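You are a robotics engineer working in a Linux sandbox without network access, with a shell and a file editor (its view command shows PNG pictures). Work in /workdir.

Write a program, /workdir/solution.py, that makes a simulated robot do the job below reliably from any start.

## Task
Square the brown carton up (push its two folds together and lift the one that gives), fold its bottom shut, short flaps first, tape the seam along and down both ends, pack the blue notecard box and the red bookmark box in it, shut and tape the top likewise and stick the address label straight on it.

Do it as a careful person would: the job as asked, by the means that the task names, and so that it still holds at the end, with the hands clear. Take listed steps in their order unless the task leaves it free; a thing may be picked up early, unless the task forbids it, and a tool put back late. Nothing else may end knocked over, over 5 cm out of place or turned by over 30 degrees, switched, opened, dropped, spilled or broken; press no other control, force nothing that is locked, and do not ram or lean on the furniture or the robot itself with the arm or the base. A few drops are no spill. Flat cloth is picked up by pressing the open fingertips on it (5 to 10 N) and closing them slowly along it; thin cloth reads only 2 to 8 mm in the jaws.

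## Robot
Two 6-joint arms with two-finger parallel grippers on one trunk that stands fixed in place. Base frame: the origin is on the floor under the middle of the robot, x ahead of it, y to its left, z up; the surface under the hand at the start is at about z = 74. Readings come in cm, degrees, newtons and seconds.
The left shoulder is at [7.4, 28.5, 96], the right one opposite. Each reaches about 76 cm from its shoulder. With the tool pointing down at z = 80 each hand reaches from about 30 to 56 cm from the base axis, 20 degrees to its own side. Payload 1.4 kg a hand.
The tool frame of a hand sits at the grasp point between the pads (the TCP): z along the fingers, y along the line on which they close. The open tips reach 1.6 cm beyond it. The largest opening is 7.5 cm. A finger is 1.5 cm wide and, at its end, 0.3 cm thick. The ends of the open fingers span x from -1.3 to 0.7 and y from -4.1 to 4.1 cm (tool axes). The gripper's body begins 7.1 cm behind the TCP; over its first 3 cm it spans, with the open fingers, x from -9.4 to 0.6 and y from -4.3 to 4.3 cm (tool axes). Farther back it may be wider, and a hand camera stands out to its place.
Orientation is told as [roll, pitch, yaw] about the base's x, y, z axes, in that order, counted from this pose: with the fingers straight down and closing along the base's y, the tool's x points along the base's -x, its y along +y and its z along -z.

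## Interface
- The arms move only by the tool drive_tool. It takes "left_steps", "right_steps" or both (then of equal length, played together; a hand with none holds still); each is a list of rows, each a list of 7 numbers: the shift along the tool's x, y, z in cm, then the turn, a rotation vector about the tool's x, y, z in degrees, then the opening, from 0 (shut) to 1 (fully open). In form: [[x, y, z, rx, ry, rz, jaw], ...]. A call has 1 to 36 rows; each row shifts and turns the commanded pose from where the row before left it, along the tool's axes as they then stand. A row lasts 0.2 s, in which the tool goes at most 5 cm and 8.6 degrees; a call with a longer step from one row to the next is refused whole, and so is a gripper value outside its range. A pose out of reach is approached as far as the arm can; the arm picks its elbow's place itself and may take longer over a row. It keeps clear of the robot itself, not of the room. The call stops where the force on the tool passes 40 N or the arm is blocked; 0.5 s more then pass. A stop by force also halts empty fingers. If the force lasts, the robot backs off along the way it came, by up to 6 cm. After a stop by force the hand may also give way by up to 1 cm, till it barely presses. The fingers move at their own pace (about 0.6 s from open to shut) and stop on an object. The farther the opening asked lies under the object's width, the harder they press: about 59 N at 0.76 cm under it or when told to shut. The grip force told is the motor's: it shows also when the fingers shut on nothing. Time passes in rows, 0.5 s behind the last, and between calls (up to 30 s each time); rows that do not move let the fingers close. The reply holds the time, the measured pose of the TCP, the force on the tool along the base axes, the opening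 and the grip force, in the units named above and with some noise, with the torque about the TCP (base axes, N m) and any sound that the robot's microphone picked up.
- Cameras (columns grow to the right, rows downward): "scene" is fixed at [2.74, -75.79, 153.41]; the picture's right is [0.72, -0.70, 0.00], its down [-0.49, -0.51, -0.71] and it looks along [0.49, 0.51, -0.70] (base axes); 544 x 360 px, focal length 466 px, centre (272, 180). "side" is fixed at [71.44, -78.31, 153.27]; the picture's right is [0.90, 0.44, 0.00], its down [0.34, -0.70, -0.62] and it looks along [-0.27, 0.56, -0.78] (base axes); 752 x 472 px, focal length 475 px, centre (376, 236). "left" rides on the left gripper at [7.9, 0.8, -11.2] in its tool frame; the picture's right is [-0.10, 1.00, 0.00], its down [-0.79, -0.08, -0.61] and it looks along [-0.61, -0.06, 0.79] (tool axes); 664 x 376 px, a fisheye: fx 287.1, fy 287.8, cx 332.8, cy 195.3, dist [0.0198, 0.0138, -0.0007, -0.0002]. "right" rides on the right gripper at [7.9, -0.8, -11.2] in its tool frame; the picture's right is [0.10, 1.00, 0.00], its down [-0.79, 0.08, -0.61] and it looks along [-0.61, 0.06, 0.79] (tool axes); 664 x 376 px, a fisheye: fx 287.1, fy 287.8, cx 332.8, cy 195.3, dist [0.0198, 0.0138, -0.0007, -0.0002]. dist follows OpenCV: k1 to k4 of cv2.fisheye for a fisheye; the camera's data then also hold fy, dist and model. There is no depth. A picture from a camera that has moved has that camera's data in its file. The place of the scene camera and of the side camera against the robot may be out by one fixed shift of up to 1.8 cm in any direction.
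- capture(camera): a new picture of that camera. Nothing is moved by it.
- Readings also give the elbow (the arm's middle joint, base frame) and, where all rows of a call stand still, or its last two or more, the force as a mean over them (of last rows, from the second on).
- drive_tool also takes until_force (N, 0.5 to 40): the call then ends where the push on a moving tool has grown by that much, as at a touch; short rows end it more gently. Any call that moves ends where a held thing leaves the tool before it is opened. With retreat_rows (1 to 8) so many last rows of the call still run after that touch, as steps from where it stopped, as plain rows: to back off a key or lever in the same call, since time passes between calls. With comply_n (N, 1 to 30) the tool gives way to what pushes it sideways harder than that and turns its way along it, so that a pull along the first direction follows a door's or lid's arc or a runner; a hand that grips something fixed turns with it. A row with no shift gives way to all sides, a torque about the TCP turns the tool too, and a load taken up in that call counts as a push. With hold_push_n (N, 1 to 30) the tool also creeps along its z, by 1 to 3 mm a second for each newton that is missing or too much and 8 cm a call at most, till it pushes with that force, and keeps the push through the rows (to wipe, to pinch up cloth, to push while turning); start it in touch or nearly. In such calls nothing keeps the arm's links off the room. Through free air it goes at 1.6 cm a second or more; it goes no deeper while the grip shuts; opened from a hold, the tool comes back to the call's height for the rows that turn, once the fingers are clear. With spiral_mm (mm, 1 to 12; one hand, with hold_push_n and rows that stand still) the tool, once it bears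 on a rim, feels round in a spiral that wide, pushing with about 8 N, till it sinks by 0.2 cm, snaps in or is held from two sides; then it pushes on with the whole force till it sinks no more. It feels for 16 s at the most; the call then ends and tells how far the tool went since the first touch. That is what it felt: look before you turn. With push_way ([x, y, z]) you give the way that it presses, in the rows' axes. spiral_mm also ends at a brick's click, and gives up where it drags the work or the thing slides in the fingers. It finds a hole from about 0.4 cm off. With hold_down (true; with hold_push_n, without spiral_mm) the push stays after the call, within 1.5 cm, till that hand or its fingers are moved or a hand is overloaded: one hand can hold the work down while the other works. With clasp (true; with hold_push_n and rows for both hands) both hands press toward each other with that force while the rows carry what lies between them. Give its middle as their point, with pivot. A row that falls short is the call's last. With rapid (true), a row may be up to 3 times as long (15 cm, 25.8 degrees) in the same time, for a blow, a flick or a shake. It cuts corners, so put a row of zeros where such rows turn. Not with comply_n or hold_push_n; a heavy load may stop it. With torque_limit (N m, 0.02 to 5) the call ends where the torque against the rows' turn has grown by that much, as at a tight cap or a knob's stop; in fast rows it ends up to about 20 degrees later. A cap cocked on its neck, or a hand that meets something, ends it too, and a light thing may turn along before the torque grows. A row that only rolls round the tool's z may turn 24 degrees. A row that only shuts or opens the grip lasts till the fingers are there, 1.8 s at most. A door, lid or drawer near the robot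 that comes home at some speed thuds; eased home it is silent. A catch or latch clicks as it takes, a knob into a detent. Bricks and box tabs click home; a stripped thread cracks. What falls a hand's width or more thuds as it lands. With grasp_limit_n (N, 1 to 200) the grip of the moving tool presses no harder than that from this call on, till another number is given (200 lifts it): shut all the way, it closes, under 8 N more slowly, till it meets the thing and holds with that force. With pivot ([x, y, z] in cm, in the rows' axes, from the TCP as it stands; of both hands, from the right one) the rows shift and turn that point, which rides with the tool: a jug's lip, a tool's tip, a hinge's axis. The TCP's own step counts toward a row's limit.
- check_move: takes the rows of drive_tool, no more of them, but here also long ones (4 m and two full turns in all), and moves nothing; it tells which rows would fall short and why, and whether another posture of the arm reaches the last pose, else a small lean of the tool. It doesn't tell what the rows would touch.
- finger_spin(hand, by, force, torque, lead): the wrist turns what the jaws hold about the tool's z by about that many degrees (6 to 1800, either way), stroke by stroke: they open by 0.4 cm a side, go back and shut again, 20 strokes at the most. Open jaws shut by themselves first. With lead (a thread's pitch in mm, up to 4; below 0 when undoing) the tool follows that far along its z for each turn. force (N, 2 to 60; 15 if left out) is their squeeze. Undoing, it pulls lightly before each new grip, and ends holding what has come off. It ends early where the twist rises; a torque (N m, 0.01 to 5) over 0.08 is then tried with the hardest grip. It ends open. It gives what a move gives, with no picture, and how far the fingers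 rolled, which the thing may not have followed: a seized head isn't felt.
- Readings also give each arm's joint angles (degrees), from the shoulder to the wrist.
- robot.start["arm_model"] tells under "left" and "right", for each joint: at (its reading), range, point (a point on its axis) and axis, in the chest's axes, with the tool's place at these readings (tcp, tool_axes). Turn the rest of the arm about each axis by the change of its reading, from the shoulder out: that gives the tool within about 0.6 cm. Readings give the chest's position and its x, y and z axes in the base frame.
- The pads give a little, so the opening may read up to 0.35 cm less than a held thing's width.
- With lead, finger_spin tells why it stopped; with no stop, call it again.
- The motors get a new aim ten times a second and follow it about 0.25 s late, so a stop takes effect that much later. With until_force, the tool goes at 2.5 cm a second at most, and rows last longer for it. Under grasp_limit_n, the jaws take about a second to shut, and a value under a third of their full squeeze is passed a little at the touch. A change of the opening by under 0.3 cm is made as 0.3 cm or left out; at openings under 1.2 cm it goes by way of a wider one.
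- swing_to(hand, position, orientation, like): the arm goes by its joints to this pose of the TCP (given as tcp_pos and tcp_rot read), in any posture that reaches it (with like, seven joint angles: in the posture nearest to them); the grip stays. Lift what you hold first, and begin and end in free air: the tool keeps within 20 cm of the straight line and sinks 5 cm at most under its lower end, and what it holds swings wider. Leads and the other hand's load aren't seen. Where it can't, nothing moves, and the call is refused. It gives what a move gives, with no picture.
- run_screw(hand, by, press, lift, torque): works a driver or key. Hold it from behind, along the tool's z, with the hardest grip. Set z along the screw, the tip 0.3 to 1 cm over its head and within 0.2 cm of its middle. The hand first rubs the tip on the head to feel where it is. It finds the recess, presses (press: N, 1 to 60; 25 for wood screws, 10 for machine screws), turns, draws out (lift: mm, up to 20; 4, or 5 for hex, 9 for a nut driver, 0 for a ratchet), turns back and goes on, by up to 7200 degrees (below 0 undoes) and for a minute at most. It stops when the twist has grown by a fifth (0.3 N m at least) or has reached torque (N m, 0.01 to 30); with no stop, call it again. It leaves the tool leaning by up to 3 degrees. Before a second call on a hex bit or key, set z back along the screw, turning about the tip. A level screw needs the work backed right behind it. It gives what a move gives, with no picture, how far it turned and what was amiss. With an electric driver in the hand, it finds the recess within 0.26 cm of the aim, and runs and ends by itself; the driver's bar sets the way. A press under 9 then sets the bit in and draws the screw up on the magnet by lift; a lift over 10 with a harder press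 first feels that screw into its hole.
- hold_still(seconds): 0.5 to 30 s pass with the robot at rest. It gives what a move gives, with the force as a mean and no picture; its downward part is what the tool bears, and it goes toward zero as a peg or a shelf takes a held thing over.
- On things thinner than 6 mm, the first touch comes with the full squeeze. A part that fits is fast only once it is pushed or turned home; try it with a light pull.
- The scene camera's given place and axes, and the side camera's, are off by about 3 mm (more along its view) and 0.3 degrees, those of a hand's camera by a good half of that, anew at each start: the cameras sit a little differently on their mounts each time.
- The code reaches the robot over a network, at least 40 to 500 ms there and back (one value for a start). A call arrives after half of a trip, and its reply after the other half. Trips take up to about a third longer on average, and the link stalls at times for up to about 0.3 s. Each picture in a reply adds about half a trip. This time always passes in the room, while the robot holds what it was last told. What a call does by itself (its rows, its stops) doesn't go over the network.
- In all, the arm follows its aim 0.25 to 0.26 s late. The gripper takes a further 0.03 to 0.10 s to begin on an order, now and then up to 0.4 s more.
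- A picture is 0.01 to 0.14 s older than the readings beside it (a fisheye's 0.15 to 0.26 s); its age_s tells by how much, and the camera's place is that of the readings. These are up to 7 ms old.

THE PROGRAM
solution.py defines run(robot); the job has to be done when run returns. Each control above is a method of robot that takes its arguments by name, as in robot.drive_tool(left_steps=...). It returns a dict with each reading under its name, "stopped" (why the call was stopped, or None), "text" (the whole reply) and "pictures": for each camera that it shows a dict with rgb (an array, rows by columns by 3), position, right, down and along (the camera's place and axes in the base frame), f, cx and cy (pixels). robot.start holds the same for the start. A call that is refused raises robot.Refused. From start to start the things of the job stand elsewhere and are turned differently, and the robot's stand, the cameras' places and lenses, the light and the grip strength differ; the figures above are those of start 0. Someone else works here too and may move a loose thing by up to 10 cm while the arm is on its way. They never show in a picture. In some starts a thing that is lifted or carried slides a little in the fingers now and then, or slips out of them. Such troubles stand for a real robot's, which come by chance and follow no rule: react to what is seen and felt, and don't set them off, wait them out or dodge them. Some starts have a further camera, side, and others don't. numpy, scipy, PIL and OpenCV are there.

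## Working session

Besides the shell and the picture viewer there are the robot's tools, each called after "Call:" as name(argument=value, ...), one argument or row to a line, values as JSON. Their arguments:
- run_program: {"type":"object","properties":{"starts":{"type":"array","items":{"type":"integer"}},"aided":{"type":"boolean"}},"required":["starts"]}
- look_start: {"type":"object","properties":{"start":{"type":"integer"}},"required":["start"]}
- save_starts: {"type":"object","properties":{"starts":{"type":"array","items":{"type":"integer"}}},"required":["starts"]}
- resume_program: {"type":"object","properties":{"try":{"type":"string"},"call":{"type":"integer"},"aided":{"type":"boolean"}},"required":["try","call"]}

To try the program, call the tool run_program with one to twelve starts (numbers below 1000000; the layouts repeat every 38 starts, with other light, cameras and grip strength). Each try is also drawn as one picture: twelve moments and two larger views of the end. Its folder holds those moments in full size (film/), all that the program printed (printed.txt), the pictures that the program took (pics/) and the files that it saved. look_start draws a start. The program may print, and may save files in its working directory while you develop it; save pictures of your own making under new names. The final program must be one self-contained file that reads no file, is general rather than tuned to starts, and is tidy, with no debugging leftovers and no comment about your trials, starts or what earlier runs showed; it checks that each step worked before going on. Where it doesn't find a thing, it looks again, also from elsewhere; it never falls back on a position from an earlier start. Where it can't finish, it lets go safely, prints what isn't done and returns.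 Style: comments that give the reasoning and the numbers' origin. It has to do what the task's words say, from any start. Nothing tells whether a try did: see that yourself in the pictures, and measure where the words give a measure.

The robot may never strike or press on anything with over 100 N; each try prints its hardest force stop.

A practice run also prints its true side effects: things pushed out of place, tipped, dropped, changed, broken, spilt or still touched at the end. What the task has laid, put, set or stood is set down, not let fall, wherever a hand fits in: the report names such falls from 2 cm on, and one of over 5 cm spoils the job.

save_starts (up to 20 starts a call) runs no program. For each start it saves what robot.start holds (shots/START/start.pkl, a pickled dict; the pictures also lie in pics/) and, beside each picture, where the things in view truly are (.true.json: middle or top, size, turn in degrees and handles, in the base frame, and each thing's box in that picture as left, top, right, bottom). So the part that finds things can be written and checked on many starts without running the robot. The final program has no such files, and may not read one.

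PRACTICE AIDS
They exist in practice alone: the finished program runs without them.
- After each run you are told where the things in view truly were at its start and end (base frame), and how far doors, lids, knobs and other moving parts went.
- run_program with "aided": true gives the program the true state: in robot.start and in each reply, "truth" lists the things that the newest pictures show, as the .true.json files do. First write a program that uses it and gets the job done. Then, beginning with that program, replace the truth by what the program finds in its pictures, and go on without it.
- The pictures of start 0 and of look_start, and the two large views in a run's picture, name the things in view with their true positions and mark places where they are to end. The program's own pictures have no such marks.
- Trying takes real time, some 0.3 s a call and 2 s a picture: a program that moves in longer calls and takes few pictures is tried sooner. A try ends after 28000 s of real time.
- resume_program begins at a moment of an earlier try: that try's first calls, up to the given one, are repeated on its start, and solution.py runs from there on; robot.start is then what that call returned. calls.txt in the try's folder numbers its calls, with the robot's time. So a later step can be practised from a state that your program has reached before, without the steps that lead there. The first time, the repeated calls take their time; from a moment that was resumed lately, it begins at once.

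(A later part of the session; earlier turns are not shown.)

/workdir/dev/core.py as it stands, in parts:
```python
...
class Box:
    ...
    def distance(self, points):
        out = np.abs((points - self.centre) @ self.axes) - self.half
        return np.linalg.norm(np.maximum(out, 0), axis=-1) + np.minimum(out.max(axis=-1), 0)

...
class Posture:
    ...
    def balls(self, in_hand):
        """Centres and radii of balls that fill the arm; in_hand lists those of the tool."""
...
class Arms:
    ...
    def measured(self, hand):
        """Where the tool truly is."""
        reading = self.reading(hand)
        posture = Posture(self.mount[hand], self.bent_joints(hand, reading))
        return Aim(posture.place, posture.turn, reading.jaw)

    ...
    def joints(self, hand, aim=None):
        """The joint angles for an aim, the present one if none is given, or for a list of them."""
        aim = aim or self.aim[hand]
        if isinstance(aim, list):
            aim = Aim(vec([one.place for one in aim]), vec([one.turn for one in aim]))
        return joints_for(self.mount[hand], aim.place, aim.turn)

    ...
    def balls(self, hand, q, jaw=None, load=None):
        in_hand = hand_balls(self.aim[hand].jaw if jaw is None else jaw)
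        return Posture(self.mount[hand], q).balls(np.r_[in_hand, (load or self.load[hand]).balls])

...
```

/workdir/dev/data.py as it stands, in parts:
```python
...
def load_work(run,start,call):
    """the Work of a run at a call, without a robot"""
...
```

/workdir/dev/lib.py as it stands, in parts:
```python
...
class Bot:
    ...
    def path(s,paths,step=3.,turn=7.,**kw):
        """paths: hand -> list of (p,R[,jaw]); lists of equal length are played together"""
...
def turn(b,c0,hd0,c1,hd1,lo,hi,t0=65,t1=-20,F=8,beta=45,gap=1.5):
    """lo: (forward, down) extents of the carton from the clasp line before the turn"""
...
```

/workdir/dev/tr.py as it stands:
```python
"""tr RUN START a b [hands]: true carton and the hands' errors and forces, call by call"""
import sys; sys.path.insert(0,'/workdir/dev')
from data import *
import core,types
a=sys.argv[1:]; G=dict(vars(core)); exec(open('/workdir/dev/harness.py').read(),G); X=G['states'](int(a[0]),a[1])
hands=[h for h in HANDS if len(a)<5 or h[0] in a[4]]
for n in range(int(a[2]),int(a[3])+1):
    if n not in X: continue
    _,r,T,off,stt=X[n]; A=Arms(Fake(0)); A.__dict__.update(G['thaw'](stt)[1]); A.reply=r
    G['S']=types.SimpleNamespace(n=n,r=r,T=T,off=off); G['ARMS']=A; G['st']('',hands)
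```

```bash
cd /workdir && cat src/40_room.py; sed -n '/^class Carton/,/^def /p' src/30_shapes.py; cat dev/data.py | head -60
```

```text
# ---------------------------------------------------------------- the workplace

def table_top(views):
    """The table as a box: only at its height do all pictures show the same mottling."""
    patterns, bare = vec([mottling(view) for view in views]).swapaxes(0, 1)
    squares = (patterns ** 2).sum(axis=0)
    shared, whole = (cv2.blur(a, (7, 7)) for a in (patterns.sum(axis=0) ** 2 - squares,
                                                   squares * (bare.sum(axis=0) - 1)))
    alike = shared > 0.6 * whole + 1e-4
    rows, columns = (np.flatnonzero(alike.sum(axis=k) > 12 * PER_CM) for k in (1, 0))
    low, high = PLAN[rows[0], columns[0]] - 10 * Z, PLAN[rows[-1], columns[-1]]
    return Box((low + high) / 2, np.eye(3), (high - low) / 2)


def leaflet_at(foot):
    """The sheet rises 26.5 cm over 19.3 cm; the wedge under it is taken to be full."""
    turn = turned(Z * wrap(foot.yaw, 180)) @ turned(Y * -54)
    sheet = brick("leaflet", None, (33, 43, 12))
    return replace(sheet, place=foot.place + turn @ vec(15.5, 0, -6), turn=turn)


def feeder_under(label):
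    """The label sticks out of its feeder towards the robot."""
    yaw = wrap(label.yaw + 90, 180)
    return FEEDER.slid((*(label.place + 3.5 * level(yaw))[:2], yaw))


def alike(first, second, cm, degrees):
    return (np.linalg.norm(first.place - second.place) < cm
            and np.linalg.norm(turn_of(first.turn @ second.turn.T)) < degrees)


def facing_as(thing, other):
    """The thing, turned end for end if it then lies more like the other."""
    return thing.slid((0, 0, 180 * (abs(wrap(thing.yaw - other.yaw)) > 90)))


def laid(thing, x, y, yaw):
    return thing.slid((x - thing.place[0], y - thing.place[1], yaw - thing.yaw))


# Places and ways are rated by the room that they leave. The balls and boxes that stand for the
# arms and things are a little larger than those, so anything above this will do.
NO_ROOM = -1


def least(rooms, floor=NO_ROOM):
    """A rating gives one room or yields several; those after the first below the floor are spared."""
    room = np.inf
    for one in [rooms] if np.isscalar(rooms) else rooms:
        room = min(room, one)
        if room <= floor:
            break
    return room


def roomiest(candidates, rate, ample=2.0):
    """The first candidate that leaves ample room, or else the one that leaves the most, and that room."""
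    best, most = None, -np.inf
    for candidate in candidates:
        room = least(rate(candidate), max(most, NO_ROOM))
        if room > most:
            best, most = candidate, room
        if room >= ample:
            break
    return best, most


def choose(what, candidates, rate, ample=2.0):
    best, room = roomiest(candidates, rate, ample)
    check(room > NO_ROOM, f"there is no room to {what}")
    return best


def best_place(thing, spots, rate, ample=2.0):
    """The thing at the nearest spot (x, y, yaw) with ample room, or else near the roomiest; and that room."""
    spots = sorted(map(vec, spots), key=lambda s: np.linalg.norm(wrap(s - (*thing.place[:2], thing.yaw)) * (1, 1, 0.25)))
    nudges = np.r_[np.zeros((1, 3)), np.diag((1, 1, 3)), -np.diag((1, 1, 3))]
    for _ in range(5):
        spot, room = roomiest(spots, lambda spot: rate(laid(thing, *spot)), ample)
        spots = spot + nudges
    return laid(thing, *spot), room


def choose_place(what, thing, spots, rate):
    place, room = best_place(thing, spots, rate)
    check(room > NO_ROOM, f"there is no room to {what}")
    return place


def check(condition, complaint):
    if not condition:
        raise Failed(complaint)


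def apart(first, second):
    """The gap between two boxes along the axis that parts them best; below 0 they overlap."""
    ways = np.c_[first.axes, second.axes].T
    reach = sum(np.abs(ways @ box.axes) @ box.half for box in (first, second))
    return (np.abs(ways @ (first.centre - second.centre)) - reach).max()


# Out of the other arm's way, with the hand high beside the trunk.
REST = vec(-50, -20, 125, 75, 0, 0)
# In the tool's frame: the middle of the part of the picture that the fingers leave free.
GAZE = unit((-0.25, 0, 0.97))


class Work:
    """The robot with all that it has found out about the table and the things on it."""

    def __init__(self, robot):
        self.robot = robot
        self.arms = Arms(robot)
        self.eyes = Eyes(robot, self.arms)
        self.table = None
        self.things = {}
        # Each thing's place when first taken; for each laden hand, the thing as it lay and the grip.
        self.homes, self.carried = {}, {}

    @property
    def carton(self):
        return self.things["carton"]

    @property
    def edge(self):
        return self.table.centre[0] - self.table.half[0]

    def note(self, thing):
        self.things[thing.name] = thing
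        return thing

    def unload(self, hand):
        self.carried.pop(hand, None)
        self.arms.load[hand] = Load()

    def supposing(self, thing):
        """The same workplace with the thing elsewhere, to plan ahead in."""
        supposed = copy(self)
        supposed.things = {**self.things, thing.name: thing}
        return supposed

    def boxes(self, *without):
        """What the arms keep clear of. A wall may stand behind the table and at its right end."""
        if self.table is None:
            # Until it has been seen: anything up to 9 cm tall on the table, 32 cm out of reach.
            return [on_table((60, 0), 0, (84, 240, 9)), on_table((85, 0), 0, (36, 240, 32))]
        walls = [Box(self.table.centre + way * (self.table.half + 22), np.eye(3), 200 - 180 * np.abs(way))
                 for way in (X, -Y)]
        things = [thing.box() for name, thing in self.things.items() if name not in without]
        return walls + things + [self.table] * ("table" not in without)

    def ease(self, *touched, loads=None, without=(), **ways):
        """The room that the ways leave; the fingers may meet the table and the things given."""
        boxes = self.boxes("table", *without, *(thing.name for thing in touched))
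        return self.arms.ease(boxes, [self.table, *(thing.box() for thing in touched)], loads, **ways)

    def gap_round(self, thing, *without):
        """The gap that the thing would keep from the others."""
        box = thing.box()
        return min(apart(box, other) for other in self.boxes("table", thing.name, *without))

    def passage(self, poses):
        """The room that a thing keeps on its way. A tight place at the start is no reason to stay there."""
        return min(map(self.gap_round, poses[1:])) + 1.5 + max(0, 1 - self.gap_round(poses[0]))

    def over_table(self, points):
        """How far the points lie inside the table's outline."""
        return (self.table.half - np.abs(vec(points) - self.table.centre))[..., :2].min()

    def travel(self, *without, **aims):
        """Bring the hands to their aims, one after the other, clearing the way where needed."""
        def gap(hand):
            return self.arms.clearance(hand, self.arms.joints(hand, aims[hand]), [], aims[hand].jaw)

        for hand in sorted(aims, key=gap, reverse=True):
            other = other_than(hand)
            arrived = other in aims and np.allclose(self.arms.aim[other].place, aims[other].place, atol=0.1)
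            if gap(hand) < 4 and not arrived and not self.arms.aim[other].force.any():
                self.rest(other)
            self.go(hand, aims[hand], *without)

    def go(self, hand, aim, *without):
        boxes, carton = self.boxes(*without), self.things.get("carton")
        if carton and carton.name not in without and carton.upper.max() > 80:
            # A way that starts among half-folded flaps may pass through them, but not through the walls.
            boxes.append(replace(carton, upper=SHUT).box())
        self.arms.travel(hand, aim, boxes)

    def rest(self, *hands):
        for hand in hands:
            posture = Posture(self.arms.mount[hand], REST * MIRROR[hand])
            self.go(hand, Aim(posture.place, posture.turn))

    def picture(self, *cameras):
        # A hand's picture is up to 0.26 s old, so the arms have to be at rest before it.
        self.arms.reply = self.robot.hold_still(seconds=0.5)
        return [self.eyes.take(camera) for camera in cameras]

    def outlooks(self, hand, point, distance, tilts):
        """Poses from which the hand's camera sees the point, those near the present one first."""
        camera, aims = self.eyes.seat[hand][0], []
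        for towards, tilt, roll in product(range(-90, 91, 15), tilts, (0, -50, 50)):
            turn = pointing(towards + (-30 if hand == "left" else 30), tilt, roll) @ axes(GAZE, X).T
            aims.append(Aim(point - turn @ (distance * GAZE + camera), turn))
        now = self.arms.joints(hand)
        return sorted(aims, key=lambda aim: np.linalg.norm(self.arms.joints(hand, aim) - now))

    def look_at(self, hand, point, distance, tilts=(20, 40), facing=Z):
        """Take a picture from where the hand's camera has a free view of a point on a face."""
        other = other_than(hand)
        twin, radii = self.arms.balls(other, self.arms.joints(other))

        def rate(aim):
            line = np.linspace(aim.place + aim.turn @ self.eyes.seat[hand][0], point, 8)[:6]
            free = (np.linalg.norm(line[:, None] - twin, axis=-1) - radii).min() - 3
            # The robot keeps the camera 7 cm from the middle of its own upper arm.
            arm = Posture(self.arms.mount[hand], self.arms.joints(hand, aim))
            yield min(free, np.linalg.norm(np.linspace(arm.shoulder, arm.elbow, 9) - line[0], axis=1).min() - 7)
            yield self.arms.ease(self.boxes(), **{hand: aim, other: self.arms.aim[other]})

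        aims = [aim for aim in self.outlooks(hand, point, distance, tilts) if aim.turn @ GAZE @ facing < -0.4]
        aim, room = roomiest(aims, rate, ample=4)
        if room < 1:
            # The other cameras have to do.
            self.rest(hand)
            return []
        self.travel(**{hand: aim})
        return self.picture(hand)

    def sights(self, thing, views, radius=None):
        """The best few sights of the thing, where it is thought to be."""
        box = thing.box()
        # The label is seen against its feeder or the carton; all else may hide a thing or pass for it.
        behind = (FEEDER.name, "carton") if thing.name == LABEL.name else ()
        others = [other for name, other in self.things.items() if name not in (thing.name, *behind)]
        sights = [Sight(view, box.centre, radius or np.linalg.norm(box.half) + 3, thing.material, self.table, others)
                  for view in views if (box.centre - view.place) @ view.turn[:, 2] > 0]
        parts = thing.parts()
        return sorted(sights, key=lambda s: -s.weight * np.abs(s.votes * s.cover(parts)).sum())[:5]

    def fit(self, thing, views, shape=None, spread=(1, 1, 5), share=0.15):
        """The thing as the pictures show it, or None if it is not about where it was thought."""
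        thing = best_fit(self.sights(thing, views), shape or thing.slid, vec(spread))
        return thing if self.match(thing, views, share) > 0.4 else None

    def match(self, thing, views, share=0.15):
        """How well the pictures agree with the thing, provided that they show that share of it."""
        match, seen = agreement(self.sights(thing, views), thing.parts())
        return match if seen > share else 0

    def spot(self, thing, views):
        """Roughly where on the whole table the thing is."""
        others = [other for name, other in self.things.items() if name not in (thing.name, FEEDER.name)]
        return search_plan(views, thing, self.table, others)

    def search(self, thing, views):
        return self.fit(self.spot(thing, views), views)

    def fallen_gun(self, views):
        """A gun that has been dropped may lie on either face, stand on its edge or lean on something."""
        flats = [self.spot(replace(GUN, turn=turned(X * over)), views) for over in (0, 180)]
        roll = self.spot(ANY_ROLL, views).place
        sights = [sight for place in (roll, flats[1].place) for sight in self.sights(replace(GUN, place=place), views, 24)]
        guns = (replace(GUN, place=roll - turn @ ROLL, turn=turn) for turn in Rotation.random(1500, 0).as_matrix())
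        guns = sorted((gun for gun in guns if gun.parts()[1][:, 2].min() > TABLE - 2), key=partial(score, sights))[-4:]
        # Lying on a face is by far the likeliest, so it wins unless another posture is clearly better.
        fits = [(best_fit(sights, gun.slid, vec(1.5, 1.5, 6)), 1.08) for gun in flats]
        fits += [(best_fit(sights, gun.tumbled, vec(1.5, 1.5, 1.5, 12, 12, 12)), 1) for gun in guns]
        gun = max(fits, key=lambda fit: score(sights, fit[0]) * fit[1])[0]
        return gun if self.match(gun, views) > 0.5 else None

    def sweep(self, postures=SURVEY):
        """Pictures of the whole table from both hands and the fixed cameras."""
        views = []
        for hand in HANDS:
            self.rest(other_than(hand))
            for q in postures * MIRROR[hand]:
                if self.table is None or self.arms.clearance(hand, q, self.boxes()) > 3:
                    posture = Posture(self.arms.mount[hand], q)
                    self.go(hand, Aim(posture.place, posture.turn, 0))
                    views += self.picture(hand)
        self.rest(hand)
        return views + self.picture(*self.eyes.fixed)

    def inspect(self, corner=2, flaps=(), otherwise=()):
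        """Look at the carton and fit its place and turn, and within those spreads its corner and upper flaps.

        If it is not about where it was thought, it is looked for all over, also in the other postures.
        """
        views = [view for hand in HANDS for view in self.look_at(hand, self.carton.box().centre, 38)]
        views += self.picture(*self.eyes.fixed)

        def fitted(carton, spread):
            return best_fit(self.sights(carton, views), carton.bent, vec(spread, spread, 4, corner, *flaps))

        def likeliest(cartons):
            # Scores can be compared only within the same sights.
            return max(cartons, key=partial(score, [sight for one in cartons for sight in self.sights(one, views, 26)]))

        postures = (self.carton, *otherwise)
        best = likeliest([fitted(posture, 1.5) for posture in postures])
        if self.match(best, views) < 0.9:
            # Its two ends look alike, so it is taken to have turned by the smaller angle.
            spotted = (facing_as(self.spot(posture, views), posture) for posture in postures)
            best = likeliest([best, *(fitted(rough, 2.5) for rough in spotted)])
        check(self.match(best, views) > 0.7, "the carton is not as it should be")
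        return self.note(best)

    def find(self, thing, views):
        """The thing where it now is: near its known place, else anywhere in these or new pictures."""
        found = self.fit(thing, views)
        if not found or self.match(found, views) < 0.75:
            if thing.name == GUN.name:
                return self.find_gun(views)
            found = max(filter(None, (found, self.search(thing, views))), default=None,
                        key=lambda one: self.match(one, views))
        found = found or self.search(thing, self.sweep())
        check(found, f"the {thing.name} is not to be seen")
        # End for end a plain box is the same.
        return self.note(facing_as(found, thing))

    def find_gun(self, views):
        """A few pictures do for a gun that is as expected or plainly lies flat; else it takes a look from all round."""
        gun, known = self.fallen_gun(views), self.things[GUN.name]
        if not (gun and (alike(gun, known, 1.5, 8) or gun.turn[2, 2] > 0.999 and self.match(gun, views) > 0.75)):
            self.note(gun or known)
            gun = self.fallen_gun(views + self.sweep())
        check(gun, "the tape gun is not to be seen")
        return self.note(gun)

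    def look_for(self, hand, name):
        """Find a thing that has been dropped."""
        self.rest(hand)
        views = self.picture(*self.eyes.fixed) + self.look_at(hand, self.things[name].place, 45)
        return self.find_gun(views) if name == GUN.name else self.find(self.things[name], views)


def survey(work):
    """Calibrate the arms and cameras, and find the table and all things on it."""
    views = work.sweep()
    matches, error = calibrate(work.eyes, views)
    # A good fit has over a thousand matches that agree to about 0.03 of a pixel's angle times 100.
    check(matches > 300 and error < 0.1, "the arms could not be calibrated on the table's pattern")
    for hand in HANDS:
        work.arms.aim[hand] = work.arms.measured(hand)
    work.table = table_top(views)
    work.things = {}
    foot = work.search(LEAFLET_FOOT, views)
    if foot:
        work.note(leaflet_at(foot))
    for thing in (GUN, *GOODS, LABEL, lying_carton((0, 0), 0, FLAT)):
        found = work.search(thing, views) or work.search(thing, work.sweep())
        check(found, f"the {thing.name} is not to be seen")
        work.note(found)
    work.note(feeder_under(work.things[LABEL.name]))
    # End for end the flat carton has the same outline but for the slits between its flaps.
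    sights = work.sights(work.carton, views)
    work.note(max((best_fit(sights, work.carton.slid((0, 0, turn)).slid, vec(0.5, 0.5, 2)) for turn in (0, 180)),
                  key=partial(score, sights)))
class Carton:
    """The axes run along the long walls, across them, and through the tube to its upper end.

    Walls and flaps are counted: short at +x, short at -x, long at +y, long at -y.
    A flap is at 0 degrees in line with its wall and at 90 when shut.
    """
    place: np.ndarray
    turn: np.ndarray
    corner: float = 90.0
    upper: np.ndarray = field(default_factory=lambda: np.zeros(4))
    lower: np.ndarray = field(default_factory=lambda: np.zeros(4))
    name = "carton"
    material = "card"

    def walls(self):
        """Each wall's middle, the direction along it and its inward normal."""
        d, n, _ = self.turn.T
        short, out = n * sin(self.corner) - d * cos(self.corner), d * sin(self.corner) + n * cos(self.corner)
        middles = self.place + vec(d * LENGTH, -d * LENGTH, short * WIDTH, -short * WIDTH) / 2
        return middles, vec(short, short, d, d), vec(-out, out, -n, n)

    def parts(self):
        middles, along, inward = self.walls()
        u = self.turn[:, 2]
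        plates = [(middles, along * vec(WIDTH, WIDTH, LENGTH, LENGTH)[:, None], CREASE[:, None] * 2 * u, inward)]
        for end, angles in ((u, self.upper[:, None]), (-u, self.lower[:, None])):
            reach = (end * cos(angles) + inward * sin(angles)) * FLAP[:, None]
            plates.append((middles + CREASE[:, None] * end + reach / 2, along * FLAP_WIDTH[:, None], reach,
                           inward * cos(angles) - end * sin(angles)))
        signs = block((-0.5, 0.5), (-0.5, 0.5), (-CARD / 2, CARD / 2))
        return [part for centres, *edges in plates for part in centres[:, None] + signs @ np.stack(edges, axis=1)]

    def hinge(self, k):
        """The middle of an upper flap's crease, and the way in which it folds."""
        middles, _, inward = self.walls()
        return middles[k] + CREASE[k] * self.turn[:, 2], inward[k]

    def box(self):
        return self.bounds

    @cached_property
    def bounds(self):
        corners = (np.concatenate(self.parts()) - self.place) @ self.turn
        low, high = corners.min(axis=0), corners.max(axis=0)
        return Box(self.place + self.turn @ (low + high) / 2, self.turn, (high - low) / 2)

    def slid(self, change):
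        return replace(self, place=self.place + (*change[:2], 0), turn=turned(Z * change[2]) @ self.turn)

    def bent(self, change):
        """Slid, with its corner angle changed, and the upper flaps if the change goes on."""
        corner = self.corner + change[3]
        rise = self.turn[2, 1] * WIDTH / 2 * (sin(corner) - sin(self.corner))
        return replace(self, place=self.place + rise * Z, corner=corner,
                       upper=self.upper + (change[4:] if len(change) > 4 else 0)).slid(change)

    @property
    def yaw(self):
        return heading(self.turn[:, 0])


def lying_carton(place, yaw, corner):
"""calibrated survey views of saved runs"""
import sys,pickle,glob,os,json; sys.path.insert(0,'/workdir/dev')
from core import *
import lib
np.set_printoptions(precision=2,suppress=True,linewidth=170)
class Fake:
    def __init__(s,start): s.start=pickle.load(open(f'/workdir/shots/{start%38}/start.pkl','rb'))
def survey(d):
    start=int(d.split('start')[-1]); f=d+'/cal.pkl'
    r=Fake(start); a=Arms(r); e=Eyes(r,a)
    if os.path.exists(f): T,V,a.mount,e.seat=pickle.load(open(f,'rb'))
    else: T,V,e.told=pickle.load(open(d+'/views.pkl','rb'))
    W=[]
    for v in V: w=View.__new__(View); w.__dict__.update(v); W.append(w)
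    if not os.path.exists(f):
        e.seat=dict(e.told); calibrate(e,W); pickle.dump((T,[w.__dict__ for w in W],a.mount,e.seat),open(f,'wb'))
    for w in W: table_in(w)
    return T,W,e

def overlay(sights,thing,k=1):
    o=[]
    for s in sights:
        im=np.clip(s.colours,0,255).astype('u1'); vt=np.stack([np.clip(-s.votes,0,1)*160,np.clip(s.votes,0,1)*200,(s.votes==0)*120],-1).astype('u1')
        cs,_=cv2.findContours(s.cover(thing.parts()),cv2.RETR_LIST,cv2.CHAIN_APPROX_NONE)
        cv2.drawContours(im,cs,-1,(0,255,255),1); cv2.drawContours(vt,cs,-1,(255,255,255),1)
        o+=[cv2.resize(x,(int(220*k),)*2) for x in(im,vt)]
    return o

def load_views(run,start,a,b):
    o=[]
    for f in sorted(glob.glob(f'/workdir/runs/{run:03d}_start{start}/views/*.pkl')):
        if a<=int(os.path.basename(f)[:4])<=b:
            d=pickle.load(open(f,'rb')); v=View.__new__(View); v.__dict__.update(d); v.rgb=cv2.imdecode(d['rgb'],1)
            v.hidden=np.unpackbits(d['hidden'])[:v.rgb.shape[0]*v.rgb.shape[1]].reshape(v.rgb.shape[:2]); v.n=int(os.path.basename(f)[:4]); o.append(v)
    return o
def load_work(run,start,call):
    """the Work of a run at a call, without a robot"""
    import core
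    G=dict(vars(core)); exec(open('/workdir/dev/harness.py').read(),G)
    n,r,T,off,stt=G['states'](run,start)[call]; w=Work.__new__(Work); w.arms=Arms(Fake(0)); w.eyes=Eyes.__new__(Eyes)
    for o,d in zip((w,w.arms,w.eyes),G['thaw'](stt)): o.__dict__.update(d)
    w.arms.reply=r; w.T=T; w.off=off
    return w
```

```bash
cd /workdir && grep -n "FLAP\b\|^CREASE\|^LENGTH\|^FLAP\|^CARD\|^SHUT\|WIDTH =" src/30_shapes.py | head; cat > /tmp/f1.py <<'E'
import sys; sys.path.insert(0,'/workdir/dev')
from data import *
run,s=int(sys.argv[1]),sys.argv[2]; h={'l':'left','r':'right'}[sys.argv[3]]
for n in map(int,sys.argv[4:]):
    w=load_work(run,s,n); a=w.arms; m=a.measured(h); c=w.carton
    T=w.T
    print(n,'tip in carton',((m.tip-c.place)@c.turn).round(1),'z',(m.turn[:,2]@c.turn),'x',m.turn[:,0]@c.turn,'y',m.turn[:,1]@c.turn,'jaw',round(m.jaw,2), 'carton',c.place,round(c.yaw,1),c.upper)
    cen,r=a.balls(h,a.joints(h,m),m.jaw)
    parts=c.parts()
    for k,name in((2,'wall2'),(3,'wall3'),(0,'wall0'),(1,'wall1'),(5,'short1'),(6,'long2'),(7,'long3')):
        P=(parts[k]-c.place)@c.turn; lo,hi=P.min(0),P.max(0); b=Box(c.place+c.turn@(lo+hi)/2,c.turn,(hi-lo)/2)
        g=b.distance(cen)-r; i=g.argmin(); print('   ',name,round(g.min(),1),i,((cen[i]-m.place)@m.turn).round(1),r[i],end=';')
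    print()
E
python3 /tmp/f1.py 104 101 l 187 188 189 190; python3 /tmp/f1.py 104 104 l 185 186 187
```

```text
188:LENGTH, WIDTH, HEIGHT, CARD = 21.0, 14.4, 9.6, 0.35
190:CREASE, FLAP, FLAP_WIDTH = vec(4.4, 4.4, 4.8, 4.8), vec(7.2, 7.2, 7.4, 7.4), vec(13.4, 13.4, 20.4, 20.4)
220:            reach = (end * cos(angles) + inward * sin(angles)) * FLAP[:, None]
264:        return Carton(vec(*place[:2], TABLE + CREASE[2] + FLAP[2]), turned(Z * yaw))
268:SHUT = np.full(4, 90.0)
187 tip in carton [4.3 0.4 7.7] z [-0.33 -0.16 -0.93] x [-0.05  0.99 -0.16] y [ 0.94 -0.   -0.33] jaw 0.55 carton [ 45.99 -14.24  86.2 ] 134.0 [0. 0. 0. 0.]
    wall2 6.6 38 [-0.2  2.2  0.9] 0.7;    wall3 7.1 38 [-0.2  2.2  0.9] 0.7;    wall0 4.2 38 [-0.2  2.2  0.9] 0.7;    wall1 12.9 32 [-0.2 -2.2  0.9] 0.7;    short1 12.1 32 [-0.2 -2.2  0.9] 0.7;    long2 5.0 42 [-0.8  2.1 -5.6] 1.5;    long3 3.2 43 [-4.4  2.1 -5.6] 1.5;
188 tip in carton [3.8 0.3 6. ] z [-0.33 -0.17 -0.93] x [-0.05  0.99 -0.16] y [ 0.94 -0.01 -0.33] jaw 0.48 carton [ 45.99 -14.24  86.2 ] 134.0 [0. 0. 0. 0.]
    wall2 6.2 38 [-0.2  1.9  0.9] 0.7;    wall3 6.3 41 [-2.6  1.9 -3. ] 1.3;    wall0 3.8 39 [-0.6  2.1 -0.8] 1.1;    wall1 12.2 32 [-0.2 -1.9  0.9] 0.7;    short1 11.9 32 [-0.2 -1.9  0.9] 0.7;    long2 4.5 23 [-0.9  2.8 -8.6] 1.9;    long3 1.9 25 [-8.8  3.7 -7.7] 0.8;
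189 tip in carton [4.1 0.2 5.8] z [-0.36 -0.19 -0.92] x [-0.05  0.98 -0.18] y [ 0.93 -0.02 -0.36] jaw 0.35 carton [ 45.99 -14.24  86.2 ] 134.0 [0. 0. 0. 0.]
    wall2 6.3 38 [-0.2  1.5  0.9] 0.7;    wall3 6.2 41 [-2.6  1.6 -3. ] 1.3;    wall0 3.8 39 [-0.6  1.6 -0.8] 1.1;    wall1 12.9 32 [-0.2 -1.5  0.9] 0.7;    short1 12.6 32 [-0.2 -1.5  0.9] 0.7;    long2 4.1 17 [  8.3  -0.  -12.6] 2.1;    long3 1.7 19 [-7.9  2.8 -8.6] 1.9;
190 tip in carton [ 4.4 -0.2  5.3] z [-0.38 -0.22 -0.9 ] x [-0.04  0.98 -0.22] y [ 0.92 -0.04 -0.38] jaw 0.35 carton [ 45.99 -14.24  86.2 ] 134.0 [0. 0. 0. 0.]
    wall2 6.6 39 [-0.6  1.6 -0.8] 1.1;    wall3 5.7 41 [-2.6  1.5 -3. ] 1.3;    wall0 3.3 39 [-0.6  1.6 -0.8] 1.1;    wall1 13.1 32 [-0.2 -1.5  0.9] 0.7;    short1 13.0 32 [-0.2 -1.5  0.9] 0.7;    long2 3.3 17 [  8.3  -0.  -12.6] 2.1;    long3 1.4 19 [-7.9  2.8 -8.6] 1.9;
185 tip in carton [3.8 0.3 6. ] z [-0.33 -0.17 -0.93] x [-0.05  0.99 -0.16] y [ 0.94 -0.   -0.33] jaw 0.48 carton [ 40.16 -18.4   86.2 ] 129.3 [0. 0. 0. 0.]
    wall2 6.2 38 [-0.2  1.9  0.9] 0.7;    wall3 6.4 41 [-2.6  1.9 -3. ] 1.3;    wall0 3.9 39 [-0.6  2.1 -0.8] 1.1;    wall1 12.2 32 [-0.2 -1.9  0.9] 0.7;    short1 11.9 32 [-0.2 -1.9  0.9] 0.7;    long2 4.5 23 [-0.9  2.8 -8.6] 1.9;    long3 1.9 25 [-8.8  3.7 -7.7] 0.8;
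186 tip in carton [4.1 0.3 5.8] z [-0.36 -0.18 -0.92] x [-0.05  0.98 -0.18] y [ 0.93 -0.02 -0.36] jaw 0.35 carton [ 40.16 -18.4   86.2 ] 129.3 [0. 0. 0. 0.]
    wall2 6.3 38 [-0.2  1.5  0.9] 0.7;    wall3 6.2 41 [-2.6  1.5 -3. ] 1.3;    wall0 3.9 39 [-0.6  1.6 -0.8] 1.1;    wall1 12.9 32 [-0.2 -1.5  0.9] 0.7;    short1 12.6 32 [-0.2 -1.5  0.9] 0.7;    long2 4.2 17 [  8.3  -0.  -12.6] 2.1;    long3 1.7 19 [-7.9  2.8 -8.6] 1.9;
187 tip in carton [4.3 0.  5.5] z [-0.39 -0.2  -0.9 ] x [-0.04  0.98 -0.2 ] y [ 0.92 -0.04 -0.39] jaw 0.35 carton [ 40.16 -18.4   86.2 ] 129.3 [0. 0. 0. 0.]
    wall2 6.5 39 [-0.6  1.6 -0.8] 1.1;    wall3 5.9 41 [-2.6  1.5 -3. ] 1.3;    wall0 3.4 39 [-0.6  1.6 -0.8] 1.1;    wall1 13.1 32 [-0.2 -1.4  0.9] 0.7;    short1 12.9 32 [-0.2 -1.4  0.9] 0.7;    long2 3.6 17 [  8.3  -0.  -12.6] 2.1;    long3 1.5 19 [-7.9  2.8 -8.6] 1.9;
```

```bash
cd /workdir && cat > /tmp/f2.py <<'E'
import sys; sys.path.insert(0,'/workdir/dev')
from data import *
run,s=int(sys.argv[1]),sys.argv[2]
for n in map(int,sys.argv[3:]):
    w=load_work(run,s,n)
    for k,t in w.T.items():
        if 'carton' in k: print(n,{a:b for a,b in t.items() if a not in('box','boxes')})
E
python3 /tmp/f2.py 104 101 189; python3 dev/tr.py 104 108 150 215 | cut -c1-200 | grep -n "B:" | awk 'NR>0' | sed -n 1,70p
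```

```text
189 {'name': 'brown carton', 'centre': [40.7, -20.0, 86.2], 'size': [21.0, 9.6, 0.4], 'yaw': -43.0, 'tilt': 90, 'foot_top_z': [81.3, 91.1]}
189 {'name': 'brown carton inside', 'top': [45.7, -14.6, 90.4], 'size': [19.8, 13.3], 'yaw': -43.0}
189 {'name': 'brown carton left bottom flap', 'centre': [40.6, -9.9, 91.0], 'handles': [[44.3, -10.2, 91.3]], 'moves': 'turns', 'axis': [0.69, 0.72, 0.0], 'pivot': [38.0, -7.3, 90.6], 'now': 84.0, 'shut_open': [90.0, 0.0]}
189 {'name': 'brown carton front bottom flap', 'centre': [40.6, -20.0, 94.7], 'handles': [[38.1, -17.7, 97.5]], 'moves': 'turns', 'axis': [-0.73, 0.68, -0.01], 'pivot': [40.6, -20.0, 91.0], 'now': 0.0, 'shut_open': [90.0, 0.0]}
189 {'name': 'brown carton left wall', 'centre': [38.0, -7.3, 86.1], 'moves': 'turns', 'axis': [0.0, 0.0, 1.0], 'pivot': [43.2, -2.2, 86.1], 'now': 89.2, 'shut_open': [90.0, 0.0]}
189 {'name': 'brown carton back bottom flap', 'centre': [51.1, -9.1, 94.7], 'handles': [[53.7, -11.3, 97.6]], 'moves': 'turns', 'axis': [0.73, -0.68, 0.01], 'pivot': [50.9, -9.3, 91.0], 'now': -3.8, 'shut_open': [90.0, 0.0]}
189 {'name': 'brown carton back wall', 'centre': [51.0, -9.3, 86.2], 'moves': 'turns', 'axis': [0.0, 0.0, 1.0], 'pivot': [58.5, -16.6, 86.3], 'now': 90.8, 'shut_open': [90.0, 0.0]}
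189 {'name': 'brown carton left top flap', 'centre': [38.1, -7.4, 78.0], 'handles': [[38.1, -7.4, 75.2]], 'moves': 'turns', 'axis': [-0.69, -0.72, 0.0], 'pivot': [38.0, -7.4, 81.7], 'now': 0.4, 'shut_open': [90.0, 0.0]}
189 {'name': 'brown carton front top flap', 'centre': [40.7, -20.0, 77.7], 'handles': [[40.8, -20.0, 74.8]], 'moves': 'turns', 'axis': [0.73, -0.68, 0.01], 'pivot': [40.7, -20.1, 81.4], 'now': 0.7, 'shut_open': [90.0, 0.0]}
189 {'name': 'brown carton back top flap', 'centre': [50.9, -9.4, 77.7], 'handles': [[50.9, -9.5, 74.9]], 'moves': 'turns', 'axis': [-0.73, 0.68, -0.01], 'pivot': [51.0, -9.3, 81.4], 'now': 1.6, 'shut_open': [90.0, 0.0]}
189 {'name': 'brown carton right bottom flap', 'centre': [53.5, -21.9, 94.4], 'handles': [[51.9, -23.6, 97.2]], 'moves': 'turns', 'axis': [-0.69, -0.72, 0.0], 'pivot': [53.6, -22.0, 90.7], 'now': 0.6, 'shut_open': [90.0, 0.0]}
189 {'name': 'carton leaflet', 'centre': [86.8, -37.4, 87.3], 'size': [42.0, 19.3, 26.5], 'yaw': -104.0, 'tilt': 0, 'foot_top_z': [74.0, 100.5]}
189 {'name': 'brown carton right wall', 'centre': [53.6, -22.0, 86.3], 'moves': 'turns', 'axis': [0.0, 0.0, 1.0], 'pivot': [48.4, -27.1, 86.3], 'now': 89.2, 'shut_open': [90.0, 0.0]}
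189 {'name': 'brown carton right top flap', 'centre': [53.6, -22.0, 78.2], 'handles': [[53.6, -22.0, 75.3]], 'moves': 'turns', 'axis': [0.69, 0.72, 0.0], 'pivot': [53.6, -22.0, 81.8], 'now': 0.0, 'shut_open': [90.0, 0.0]}
1:#150  c[37.3 -22.1 74.7] hd79 dz0.02 th0 sh2 B:0,-0,0,0 T:-0,0,0,0 L e[0.5 -1.0 0.1] F[-2.8 3.3 -4.7] w0.0 R e[-6.6 -3.5 -0.1] F[9.5 7.7 -15.4] w0.0
2:#151  c[37.3 -22.1 74.6] hd79 dz0.02 th0 sh2 B:0,-0,0,0 T:0,0,-0,0 L e[0.1 -0.3 -0.4] F[-0.4 0.8 1.8] w0.0 R e[-0.1 0.1 -0.2] F[-0.4 -0.3 1.5] w0.0
3:#152  c[37.3 -22.1 74.6] hd79 dz0.02 th0 sh2 B:0,-0,0,0 T:0,0,-0,0 L e[0.1 -0.3 -0.4] F[-0.4 0.8 1.8] w0.0 R e[0.1 -0.0 -0.0] F[-0.3 -0.0 0.4] w0.0
4:#153  c[37.3 -22.1 74.6] hd79 dz0.02 th0 sh2 B:0,-0,0,0 T:0,0,-0,0 L e[0.1 -0.3 -0.4] F[-0.4 0.8 1.9] w0.0 R e[0.1 0.0 -0.0] F[-0.3 -0.1 0.5] w0.0
5:#154  c[37.3 -22.1 74.6] hd79 dz0.02 th0 sh2 B:0,-0,0,0 T:0,0,-0,0 L e[0.1 -0.3 -0.4] F[-0.4 0.8 1.9] w0.0 R e[0.1 0.0 -0.0] F[-0.3 -0.1 0.5] w0.0
6:#155  c[37.3 -22.1 74.6] hd79 dz0.02 th0 sh2 B:0,-0,0,0 T:0,0,-0,0 L e[0.1 -0.3 -0.4] F[-0.4 0.8 1.8] w0.0 R e[0.1 0.0 -0.0] F[-0.4 -0.2 0.6] w0.0
7:#156  c[37.3 -22.1 74.6] hd79 dz0.02 th0 sh2 B:0,-0,0,0 T:0,0,-0,0 L e[0.1 -0.3 -0.4] F[-0.4 0.8 1.8] w0.0 R e[0.1 0.0 -0.0] F[-0.4 -0.2 0.6] w0.0
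8:#157  c[37.3 -22.1 74.6] hd79 dz0.02 th0 sh2 B:0,-0,0,0 T:0,0,-0,0 L e[0.1 -0.3 -0.4] F[-0.4 0.8 1.8] w0.0 R e[0.1 0.0 -0.0] F[-0.4 -0.2 0.6] w0.0
9:#158  c[37.3 -22.1 74.6] hd79 dz0.02 th0 sh2 B:0,-0,0,0 T:0,0,-0,0 L e[0.2 -0.4 0.2] F[-0.1 0.5 -0.1] w0.0 R e[0.1 0.0 -0.0] F[-0.3 -0.1 0.3] w0.0
10:#159  c[37.3 -22.1 74.6] hd79 dz0.02 th0 sh2 B:0,-0,0,0 T:0,0,-0,0 L e[0.2 -0.4 0.2] F[-0.1 0.5 -0.0] w0.0 R e[-0.2 0.0 -0.0] F[0.3 0.1 -0.0] w1.0
11:#160  c[37.3 -22.1 74.6] hd79 dz0.02 th0 sh2 B:0,-0,0,0 T:0,0,-0,0 L e[-0.1 -0.2 2.9] F[3.0 -7.0 -12.7] w0.0 R e[0.0 -0.1 0.2] F[0.4 0.7 -3.2] w1.0
12:#161  c[37.2 -22.0 74.6] hd78 dz0.02 th0 sh2 B:0,-0,0,0 T:0,0,-0,0 L e[0.3 1.0 3.1] F[0.9 -22.6 -16.2] w0.0 R e[-0.3 -1.0 0.0] F[4.7 14.7 -5.1] w0.9
13:#162  c[38.1 -14.1 81.6] hd73 dz0.00 th0 sh92 B:0,-0,0,0 T:4,0,0,0 L e[0.3 0.7 3.3] F[3.4 -13.5 -16.3] w0.0 R e[0.0 -0.2 -0.3] F[0.2 1.5 -5.2] w1.0
14:#163  c[37.8 -13.7 81.6] hd71 dz0.00 th0 sh93 B:0,-0,0,0 T:3,0,0,0 L e[0.3 1.2 3.6] F[3.7 -18.6 -18.7] w0.0 R e[-0.2 0.2 -0.1] F[0.6 2.9 -5.2] w1.0
15:#164  c[37.5 -13.1 81.6] hd69 dz0.00 th0 sh95 B:2,-0,0,0 T:4,0,0,0 L e[0.0 1.6 3.1] F[3.0 -21.6 -18.4] w0.0 R e[-0.8 1.0 -0.2] F[0.7 2.6 -3.5] w1.0
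16:#165  c[37.6 -13.1 81.6] hd69 dz0.00 th0 sh96 B:2,-0,0,0 T:4,0,0,0 L e[-0.4 -0.2 0.8] F[1.3 -1.4 -2.9] w0.0 R e[-0.4 0.0 -0.3] F[0.6 0.7 -6.1] w1.0
17:#166  c[37.6 -13.1 81.6] hd69 dz0.00 th0 sh96 B:2,-0,0,0 T:4,0,0,0 L e[0.7 -0.0 -2.1] F[-1.3 2.0 22.8] w0.0 R e[-0.4 0.0 -0.3] F[0.6 0.7 -6.1] w1.0
18:#167  c[37.6 -13.1 81.6] hd69 dz0.00 th0 sh96 B:2,-0,0,0 T:4,0,0,0 L e[-0.1 -0.0 -0.1] F[0.1 0.2 1.4] w0.0 R e[-0.4 0.0 -0.3] F[0.6 0.7 -6.1] w1.0
19:#168  c[37.3 -12.5 81.4] hd66 dz-0.01 th-1 sh107 B:1,-0,0,0 T:4,-1,0,-1 L e[0.0 -0.1 -0.1] F[-0.0 0.2 1.2] w0.0 R e[-0.2 -0.1 -0.5] F[-0.2 -0.4 1.7] w1.0
20:#169  c[36.4 -14.6 81.6] hd65 dz0.00 th0 sh85 B:1,0,-0,0 T:2,-1,0,-1 L e[0.0 -0.1 -0.1] F[-0.0 0.2 1.2] w0.0 R e[-0.2 -0.1 -0.7] F[-0.8 -1.1 2.6] w1.0
21:#170  c[36.3 -14.8 81.5] hd65 dz0.00 th0 sh83 B:1,0,-0,0 T:2,-1,0,-1 L e[-0.1 -0.1 0.1] F[0.1 -0.1 -0.2] w0.0 R e[-0.2 -0.1 -0.6] F[-0.6 -1.0 2.4] w1.0
22:#171  c[36.3 -14.8 81.5] hd65 dz0.00 th0 sh83 B:1,0,-0,0 T:2,-1,0,-1 L e[-0.1 -0.1 0.1] F[0.1 -0.2 -0.3] w0.0 R e[-0.2 -0.1 -0.6] F[-0.6 -0.9 2.3] w1.0
23:#172  c[36.3 -14.8 81.5] hd65 dz0.00 th0 sh83 B:1,0,-0,0 T:2,-1,0,-1 L e[-0.1 -0.1 0.1] F[0.1 -0.2 -0.3] w0.0 R e[-0.2 -0.1 -0.6] F[-0.6 -0.9 2.3] w1.0
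24:#173  c[36.3 -14.8 81.5] hd65 dz0.00 th0 sh83 B:1,0,-0,0 T:2,-1,0,-1 L e[-0.1 -0.1 0.1] F[0.1 -0.1 -0.3] w0.0 R e[0.1 0.1 -0.6] F[-1.6 -2.2 4.2] w1.0
25:#174  c[36.3 -14.8 81.5] hd65 dz0.00 th0 sh83 B:1,0,-0,0 T:2,-1,0,-1 L e[-0.1 -0.1 0.1] F[0.1 -0.1 -0.3] w0.0 R e[-0.0 -0.0 -0.1] F[-0.1 -0.1 0.4] w1.0
26:#175  c[36.3 -14.8 81.5] hd65 dz0.00 th0 sh83 B:1,0,-0,0 T:2,-1,0,-1 L e[-0.1 -0.1 0.1] F[0.1 -0.1 -0.3] w0.0 R e[-0.0 -0.0 -0.1] F[-0.1 -0.1 0.4] w1.0
27:#176  c[36.3 -14.8 81.5] hd65 dz0.00 th0 sh83 B:1,0,-0,0 T:2,-1,0,-1 L e[-0.1 -0.1 0.1] F[0.1 -0.1 -0.3] w0.0 R e[-0.0 -0.0 -0.1] F[-0.1 -0.1 0.4] w1.0
28:#177  c[36.3 -14.8 81.5] hd65 dz0.00 th0 sh83 B:1,0,-0,0 T:2,-1,0,-1 L e[-0.1 -0.1 0.1] F[0.1 -0.1 -0.3] w0.0 R e[-0.0 -0.0 -0.1] F[-0.1 -0.1 0.4] w1.0
29:#178  c[36.3 -14.8 81.5] hd65 dz0.00 th0 sh83 B:1,0,-0,0 T:2,-1,0,-1 L e[-0.1 -0.1 0.1] F[0.1 -0.1 -0.3] w0.0 R e[-0.0 -0.0 -0.1] F[-0.1 -0.1 0.4] w1.0
30:#179  c[36.3 -14.8 81.5] hd65 dz0.00 th0 sh83 B:1,0,-0,0 T:2,-1,0,-1 L e[-0.1 -0.1 0.1] F[0.1 -0.1 -0.3] w0.0 R e[-0.0 -0.0 -0.1] F[-0.1 -0.1 0.4] w1.0
31:#180  c[36.3 -14.8 81.5] hd65 dz0.00 th0 sh83 B:1,0,-0,0 T:2,-1,0,-1 L e[-0.0 -0.1 0.2] F[0.1 -0.1 -0.3] w0.0 R e[0.1 -0.0 0.2] F[-0.2 0.1 -2.2] w1.0
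32:#181  c[36.3 -14.8 81.5] hd65 dz0.00 th0 sh83 B:1,0,-0,0 T:2,-1,0,-1 L e[0.1 0.1 0.1] F[0.4 -0.9 -0.2] w3.8 R e[0.1 -0.1 0.2] F[-0.2 0.1 -2.2] w1.0
33:#182  c[36.3 -14.8 81.5] hd65 dz0.00 th0 sh83 B:1,0,-0,0 T:2,-1,0,-1 L e[0.1 -0.1 0.1] F[-0.7 1.7 0.5] w3.8 R e[0.1 -0.1 0.2] F[-0.2 0.1 -2.2] w1.0
34:#183  c[36.3 -14.8 81.5] hd65 dz0.00 th0 sh83 B:1,0,-0,0 T:2,-1,0,-1 L e[0.1 -0.0 0.1] F[-0.1 0.0 -0.2] w3.8 R e[0.1 -0.1 0.2] F[-0.2 0.1 -2.2] w1.0
35:#184  c[36.1 -14.9 81.8] hd65 dz-0.00 th3 sh81 B:1,0,0,-12 T:2,-1,0,-1 L e[0.4 -0.6 2.1] F[-0.8 1.6 -1.6] w0.3 R e[0.1 -0.1 0.2] F[-0.2 0.1 -2.2] w1.0
36:#185  c[43.7 -17.9 90.2] hd134 dz0.02 th95 sh81 B:1,0,0,-2 T:2,-1,0,-1 L e[-0.1 -0.3 0.4] F[0.0 0.2 0.7] w0.2 R e[0.1 -0.1 0.2] F[-0.2 0.1 -2.2] w1.0
37:#186  c[43.8 -17.9 87.9] hd134 dz0.01 th95 sh81 B:1,0,0,-2 T:2,-1,0,-1 L e[0.1 -0.2 0.6] F[0.1 -0.3 0.3] w0.3 R e[0.1 -0.1 0.2] F[-0.2 0.1 -2.2] w1.0
38:#187  c[43.6 -17.7 86.1] hd136 dz0.00 th90 sh81 B:1,-0,0,-2 T:2,-1,0,0 L e[0.0 -0.2 0.4] F[0.2 -0.1 -0.3] w3.8 R e[0.1 -0.1 0.2] F[-0.2 0.1 -2.2] w1.0
39:#188  c[43.6 -17.7 86.1] hd136 dz0.00 th90 sh81 B:1,-0,0,-2 T:2,-1,0,0 L e[0.2 -0.4 0.0] F[-1.2 1.5 0.9] w3.8 R e[0.1 -0.1 0.2] F[-0.2 0.1 -2.2] w1.0
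40:#189  c[43.6 -17.7 86.1] hd136 dz0.00 th90 sh81 B:1,-0,0,-2 T:2,-1,0,0 L e[-0.1 -0.0 -0.0] F[0.1 0.0 0.0] w3.8 R e[0.1 -0.1 0.2] F[-0.2 0.1 -2.3] w1.0
41:#190  c[43.6 -17.7 86.1] hd136 dz0.00 th90 sh81 B:1,-0,0,-2 T:2,-1,0,0 L e[-0.1 -0.0 -0.0] F[0.1 -0.0 0.0] w3.8 R e[0.1 -0.1 0.2] F[-0.2 0.1 -2.3] w1.0
42:#191  c[43.6 -17.7 86.1] hd136 dz0.00 th90 sh81 B:1,-0,0,-2 T:2,-1,1,0 L e[-0.1 -0.0 -0.0] F[0.1 -0.0 0.0] w3.8 R e[0.1 -0.1 0.2] F[-0.2 0.1 -2.3] w1.0
43:#192  c[43.6 -17.7 86.1] hd136 dz0.00 th90 sh81 B:1,-0,0,-2 T:2,-1,1,0 L e[-0.0 0.0 0.0] F[0.0 -0.0 -0.0] w3.8 R e[-0.0 -0.0 -0.2] F[-0.4 -0.4 1.0] w1.0
44:#193  c[43.6 -17.7 86.1] hd136 dz0.00 th90 sh81 B:1,-0,0,-2 T:2,-1,1,0 L e[-0.0 -0.0 -0.0] F[0.1 -0.0 0.0] w3.8 R e[0.1 -0.0 -0.2] F[-0.4 -0.2 0.8] w1.0
45:#194  c[43.6 -17.7 86.1] hd136 dz0.00 th90 sh81 B:1,-0,0,-2 T:2,-1,1,0 L e[-0.0 -0.0 -0.0] F[0.1 -0.0 0.0] w3.8 R e[0.1 -0.0 -0.2] F[-0.4 -0.2 0.8] w1.0
46:#195  c[43.6 -17.7 86.1] hd136 dz0.00 th90 sh81 B:1,-0,0,-2 T:2,-1,1,0 L e[-0.0 -0.0 0.0] F[0.0 -0.0 -0.0] w3.8 R e[0.1 -0.0 -0.2] F[-0.4 -0.2 0.8] w1.0
47:#196  c[43.6 -17.7 86.1] hd136 dz0.00 th90 sh81 B:1,-0,0,-2 T:2,-1,1,0 L e[-0.0 -0.0 0.0] F[0.0 -0.0 -0.0] w3.8 R e[0.1 -0.0 -0.2] F[-0.4 -0.2 0.8] w1.0
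48:#197  c[43.6 -17.7 86.1] hd136 dz0.00 th90 sh81 B:1,-0,0,-2 T:2,-1,1,0 L e[-0.0 -0.0 0.0] F[0.0 -0.0 -0.0] w3.8 R e[0.1 -0.0 -0.2] F[-0.4 -0.2 0.8] w1.0
49:#198  c[43.6 -17.7 86.1] hd136 dz0.00 th90 sh81 B:1,-0,0,-2 T:2,-1,1,0 L e[-0.0 0.0 0.0] F[0.0 -0.0 -0.0] w3.8 R e[-0.2 -0.1 -0.0] F[0.1 0.1 -0.1] w5.3
50:#199  c[43.6 -17.7 86.1] hd136 dz0.00 th90 sh81 B:1,-0,0,-2 T:2,-1,1,0 L e[0.0 -0.0 -0.2] F[-0.2 0.3 0.5] w5.3 R e[-0.2 -0.0 -0.0] F[0.1 0.0 -0.1] w5.3
51:#200  c[43.6 -17.7 86.1] hd136 dz0.00 th90 sh81 B:1,-0,0,-2 T:2,-1,1,0 L e[-0.1 -0.2 -0.1] F[0.1 0.3 0.2] w5.3 R e[-0.1 -0.0 -0.3] F[-0.2 -0.0 0.9] w5.3
52:#201  c[43.4 -17.7 86.2] hd137 dz-0.00 th90 sh81 B:1,-0,0,-2 T:2,-1,1,0 L e[-0.1 -0.2 -0.1] F[0.0 0.3 0.3] w5.3 R e[-0.2 -0.1 -0.3] F[-0.1 0.0 0.6] w0.2
53:#202  c[43.4 -17.7 86.2] hd137 dz-0.00 th90 sh81 B:1,-0,0,-2 T:2,-1,1,0 L e[-0.1 -0.2 -0.1] F[0.0 0.3 0.3] w5.3 R e[-0.2 -0.1 -0.3] F[-0.1 0.0 0.6] w0.2
54:#203  c[44.1 -18.4 86.2] hd137 dz-0.00 th90 sh81 B:-29,1,0,-2 T:2,-1,2,0 L e[0.0 -0.1 -0.1] F[-0.3 0.3 0.5] w0.2 R e[0.4 -0.6 -0.1] F[-0.9 0.8 0.7] w0.2
55:#204  c[44.1 -18.4 86.2] hd137 dz-0.00 th90 sh81 B:-29,1,0,-2 T:2,-1,2,0 L e[0.0 -0.1 -0.2] F[-0.3 0.3 0.6] w0.2 R e[0.4 -0.6 -0.1] F[-0.9 0.8 0.7] w0.2
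56:#205  c[45.6 -16.7 86.4] hd135 dz-0.03 th90 sh87 B:-26,-1,0,-2 T:2,-1,0,1 L e[-0.6 0.1 -0.2] F[1.4 -0.5 -0.5] w0.2 R e[-0.1 -0.3 0.3] F[0.4 0.5 -0.9] w0.2
57:#206  c[45.6 -16.7 86.3] hd135 dz-0.02 th90 sh87 B:-27,-0,0,-2 T:2,-1,0,1 L e[-0.5 0.1 -0.2] F[4.9 -4.5 -0.3] w0.3 R e[-0.0 -0.2 0.2] F[-3.6 4.4 -0.6] w0.2
58:#207  c[45.5 -16.7 86.2] hd138 dz0.00 th90 sh86 B:21,1,0,-2 T:2,-1,0,1 L e[-0.5 -0.3 -0.3] F[4.0 -3.2 -1.4] w3.3 R e[0.2 0.1 -0.2] F[-4.1 3.5 0.8] w0.2
59:#208  c[45.5 -16.8 86.2] hd138 dz0.00 th90 sh86 B:38,1,-0,-2 T:2,-1,0,1 L e[-0.7 -0.2 -0.2] F[3.9 -3.0 -3.7] w4.2 R e[0.3 -0.1 -0.3] F[-3.7 3.1 1.0] w0.2
60:#209  c[45.5 -16.9 86.1] hd138 dz0.00 th90 sh86 B:58,1,-2,-2 T:2,-1,0,1 L e[-0.7 -0.3 -0.0] F[3.4 -2.4 -5.7] w4.2 R e[0.3 -0.1 -0.3] F[-2.8 2.3 1.0] w0.2
61:#210  c[45.6 -17.0 86.2] hd138 dz-0.00 th90 sh87 B:76,1,-2,-2 T:2,-1,0,1 L e[-0.6 -0.2 0.4] F[2.1 -1.1 -7.6] w3.6 R e[0.3 -0.3 -0.3] F[-1.6 1.2 1.0] w0.2
62:#211  c[45.6 -16.9 86.2] hd137 dz-0.01 th90 sh87 B:134,1,-2,-2 T:2,-1,0,2 L e[-1.2 0.6 -2.1] F[-0.4 1.2 -3.7] w2.6 R e[0.2 -0.6 -0.1] F[0.4 -0.1 0.4] w0.2
63:#212  c[45.6 -16.9 86.2] hd137 dz-0.01 th90 sh86 B:136,0,-0,-2 T:2,-1,0,1 L e[-0.8 0.2 -0.5] F[-0.6 1.7 -3.9] w2.6 R e[0.3 -0.6 -0.1] F[1.2 -1.0 0.4] w0.2
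64:#213  c[45.6 -16.9 86.2] hd137 dz-0.01 th90 sh87 B:143,0,1,-2 T:2,-1,0,1 L e[-0.4 -0.3 0.6] F[-1.5 2.9 -5.4] w2.6 R e[0.3 -0.7 -0.1] F[2.3 -2.2 0.4] w0.2
65:#214  c[45.5 -16.5 86.2] hd137 dz-0.00 th90 sh87 B:87,0,1,-2 T:2,-1,0,1 L e[-0.0 0.1 -0.3] F[-0.1 0.1 0.5] w2.6 R e[0.1 -0.2 -0.3] F[-0.4 0.2 0.8] w0.2
66:#215  c[45.5 -16.5 86.1] hd137 dz0.00 th90 sh87 B:87,0,1,-2 T:2,-1,0,1 L e[-0.0 0.1 -0.3] F[-0.2 0.1 0.6] w2.6 R e[0.1 -0.1 -0.3] F[-0.5 0.1 0.9] w4.5
```

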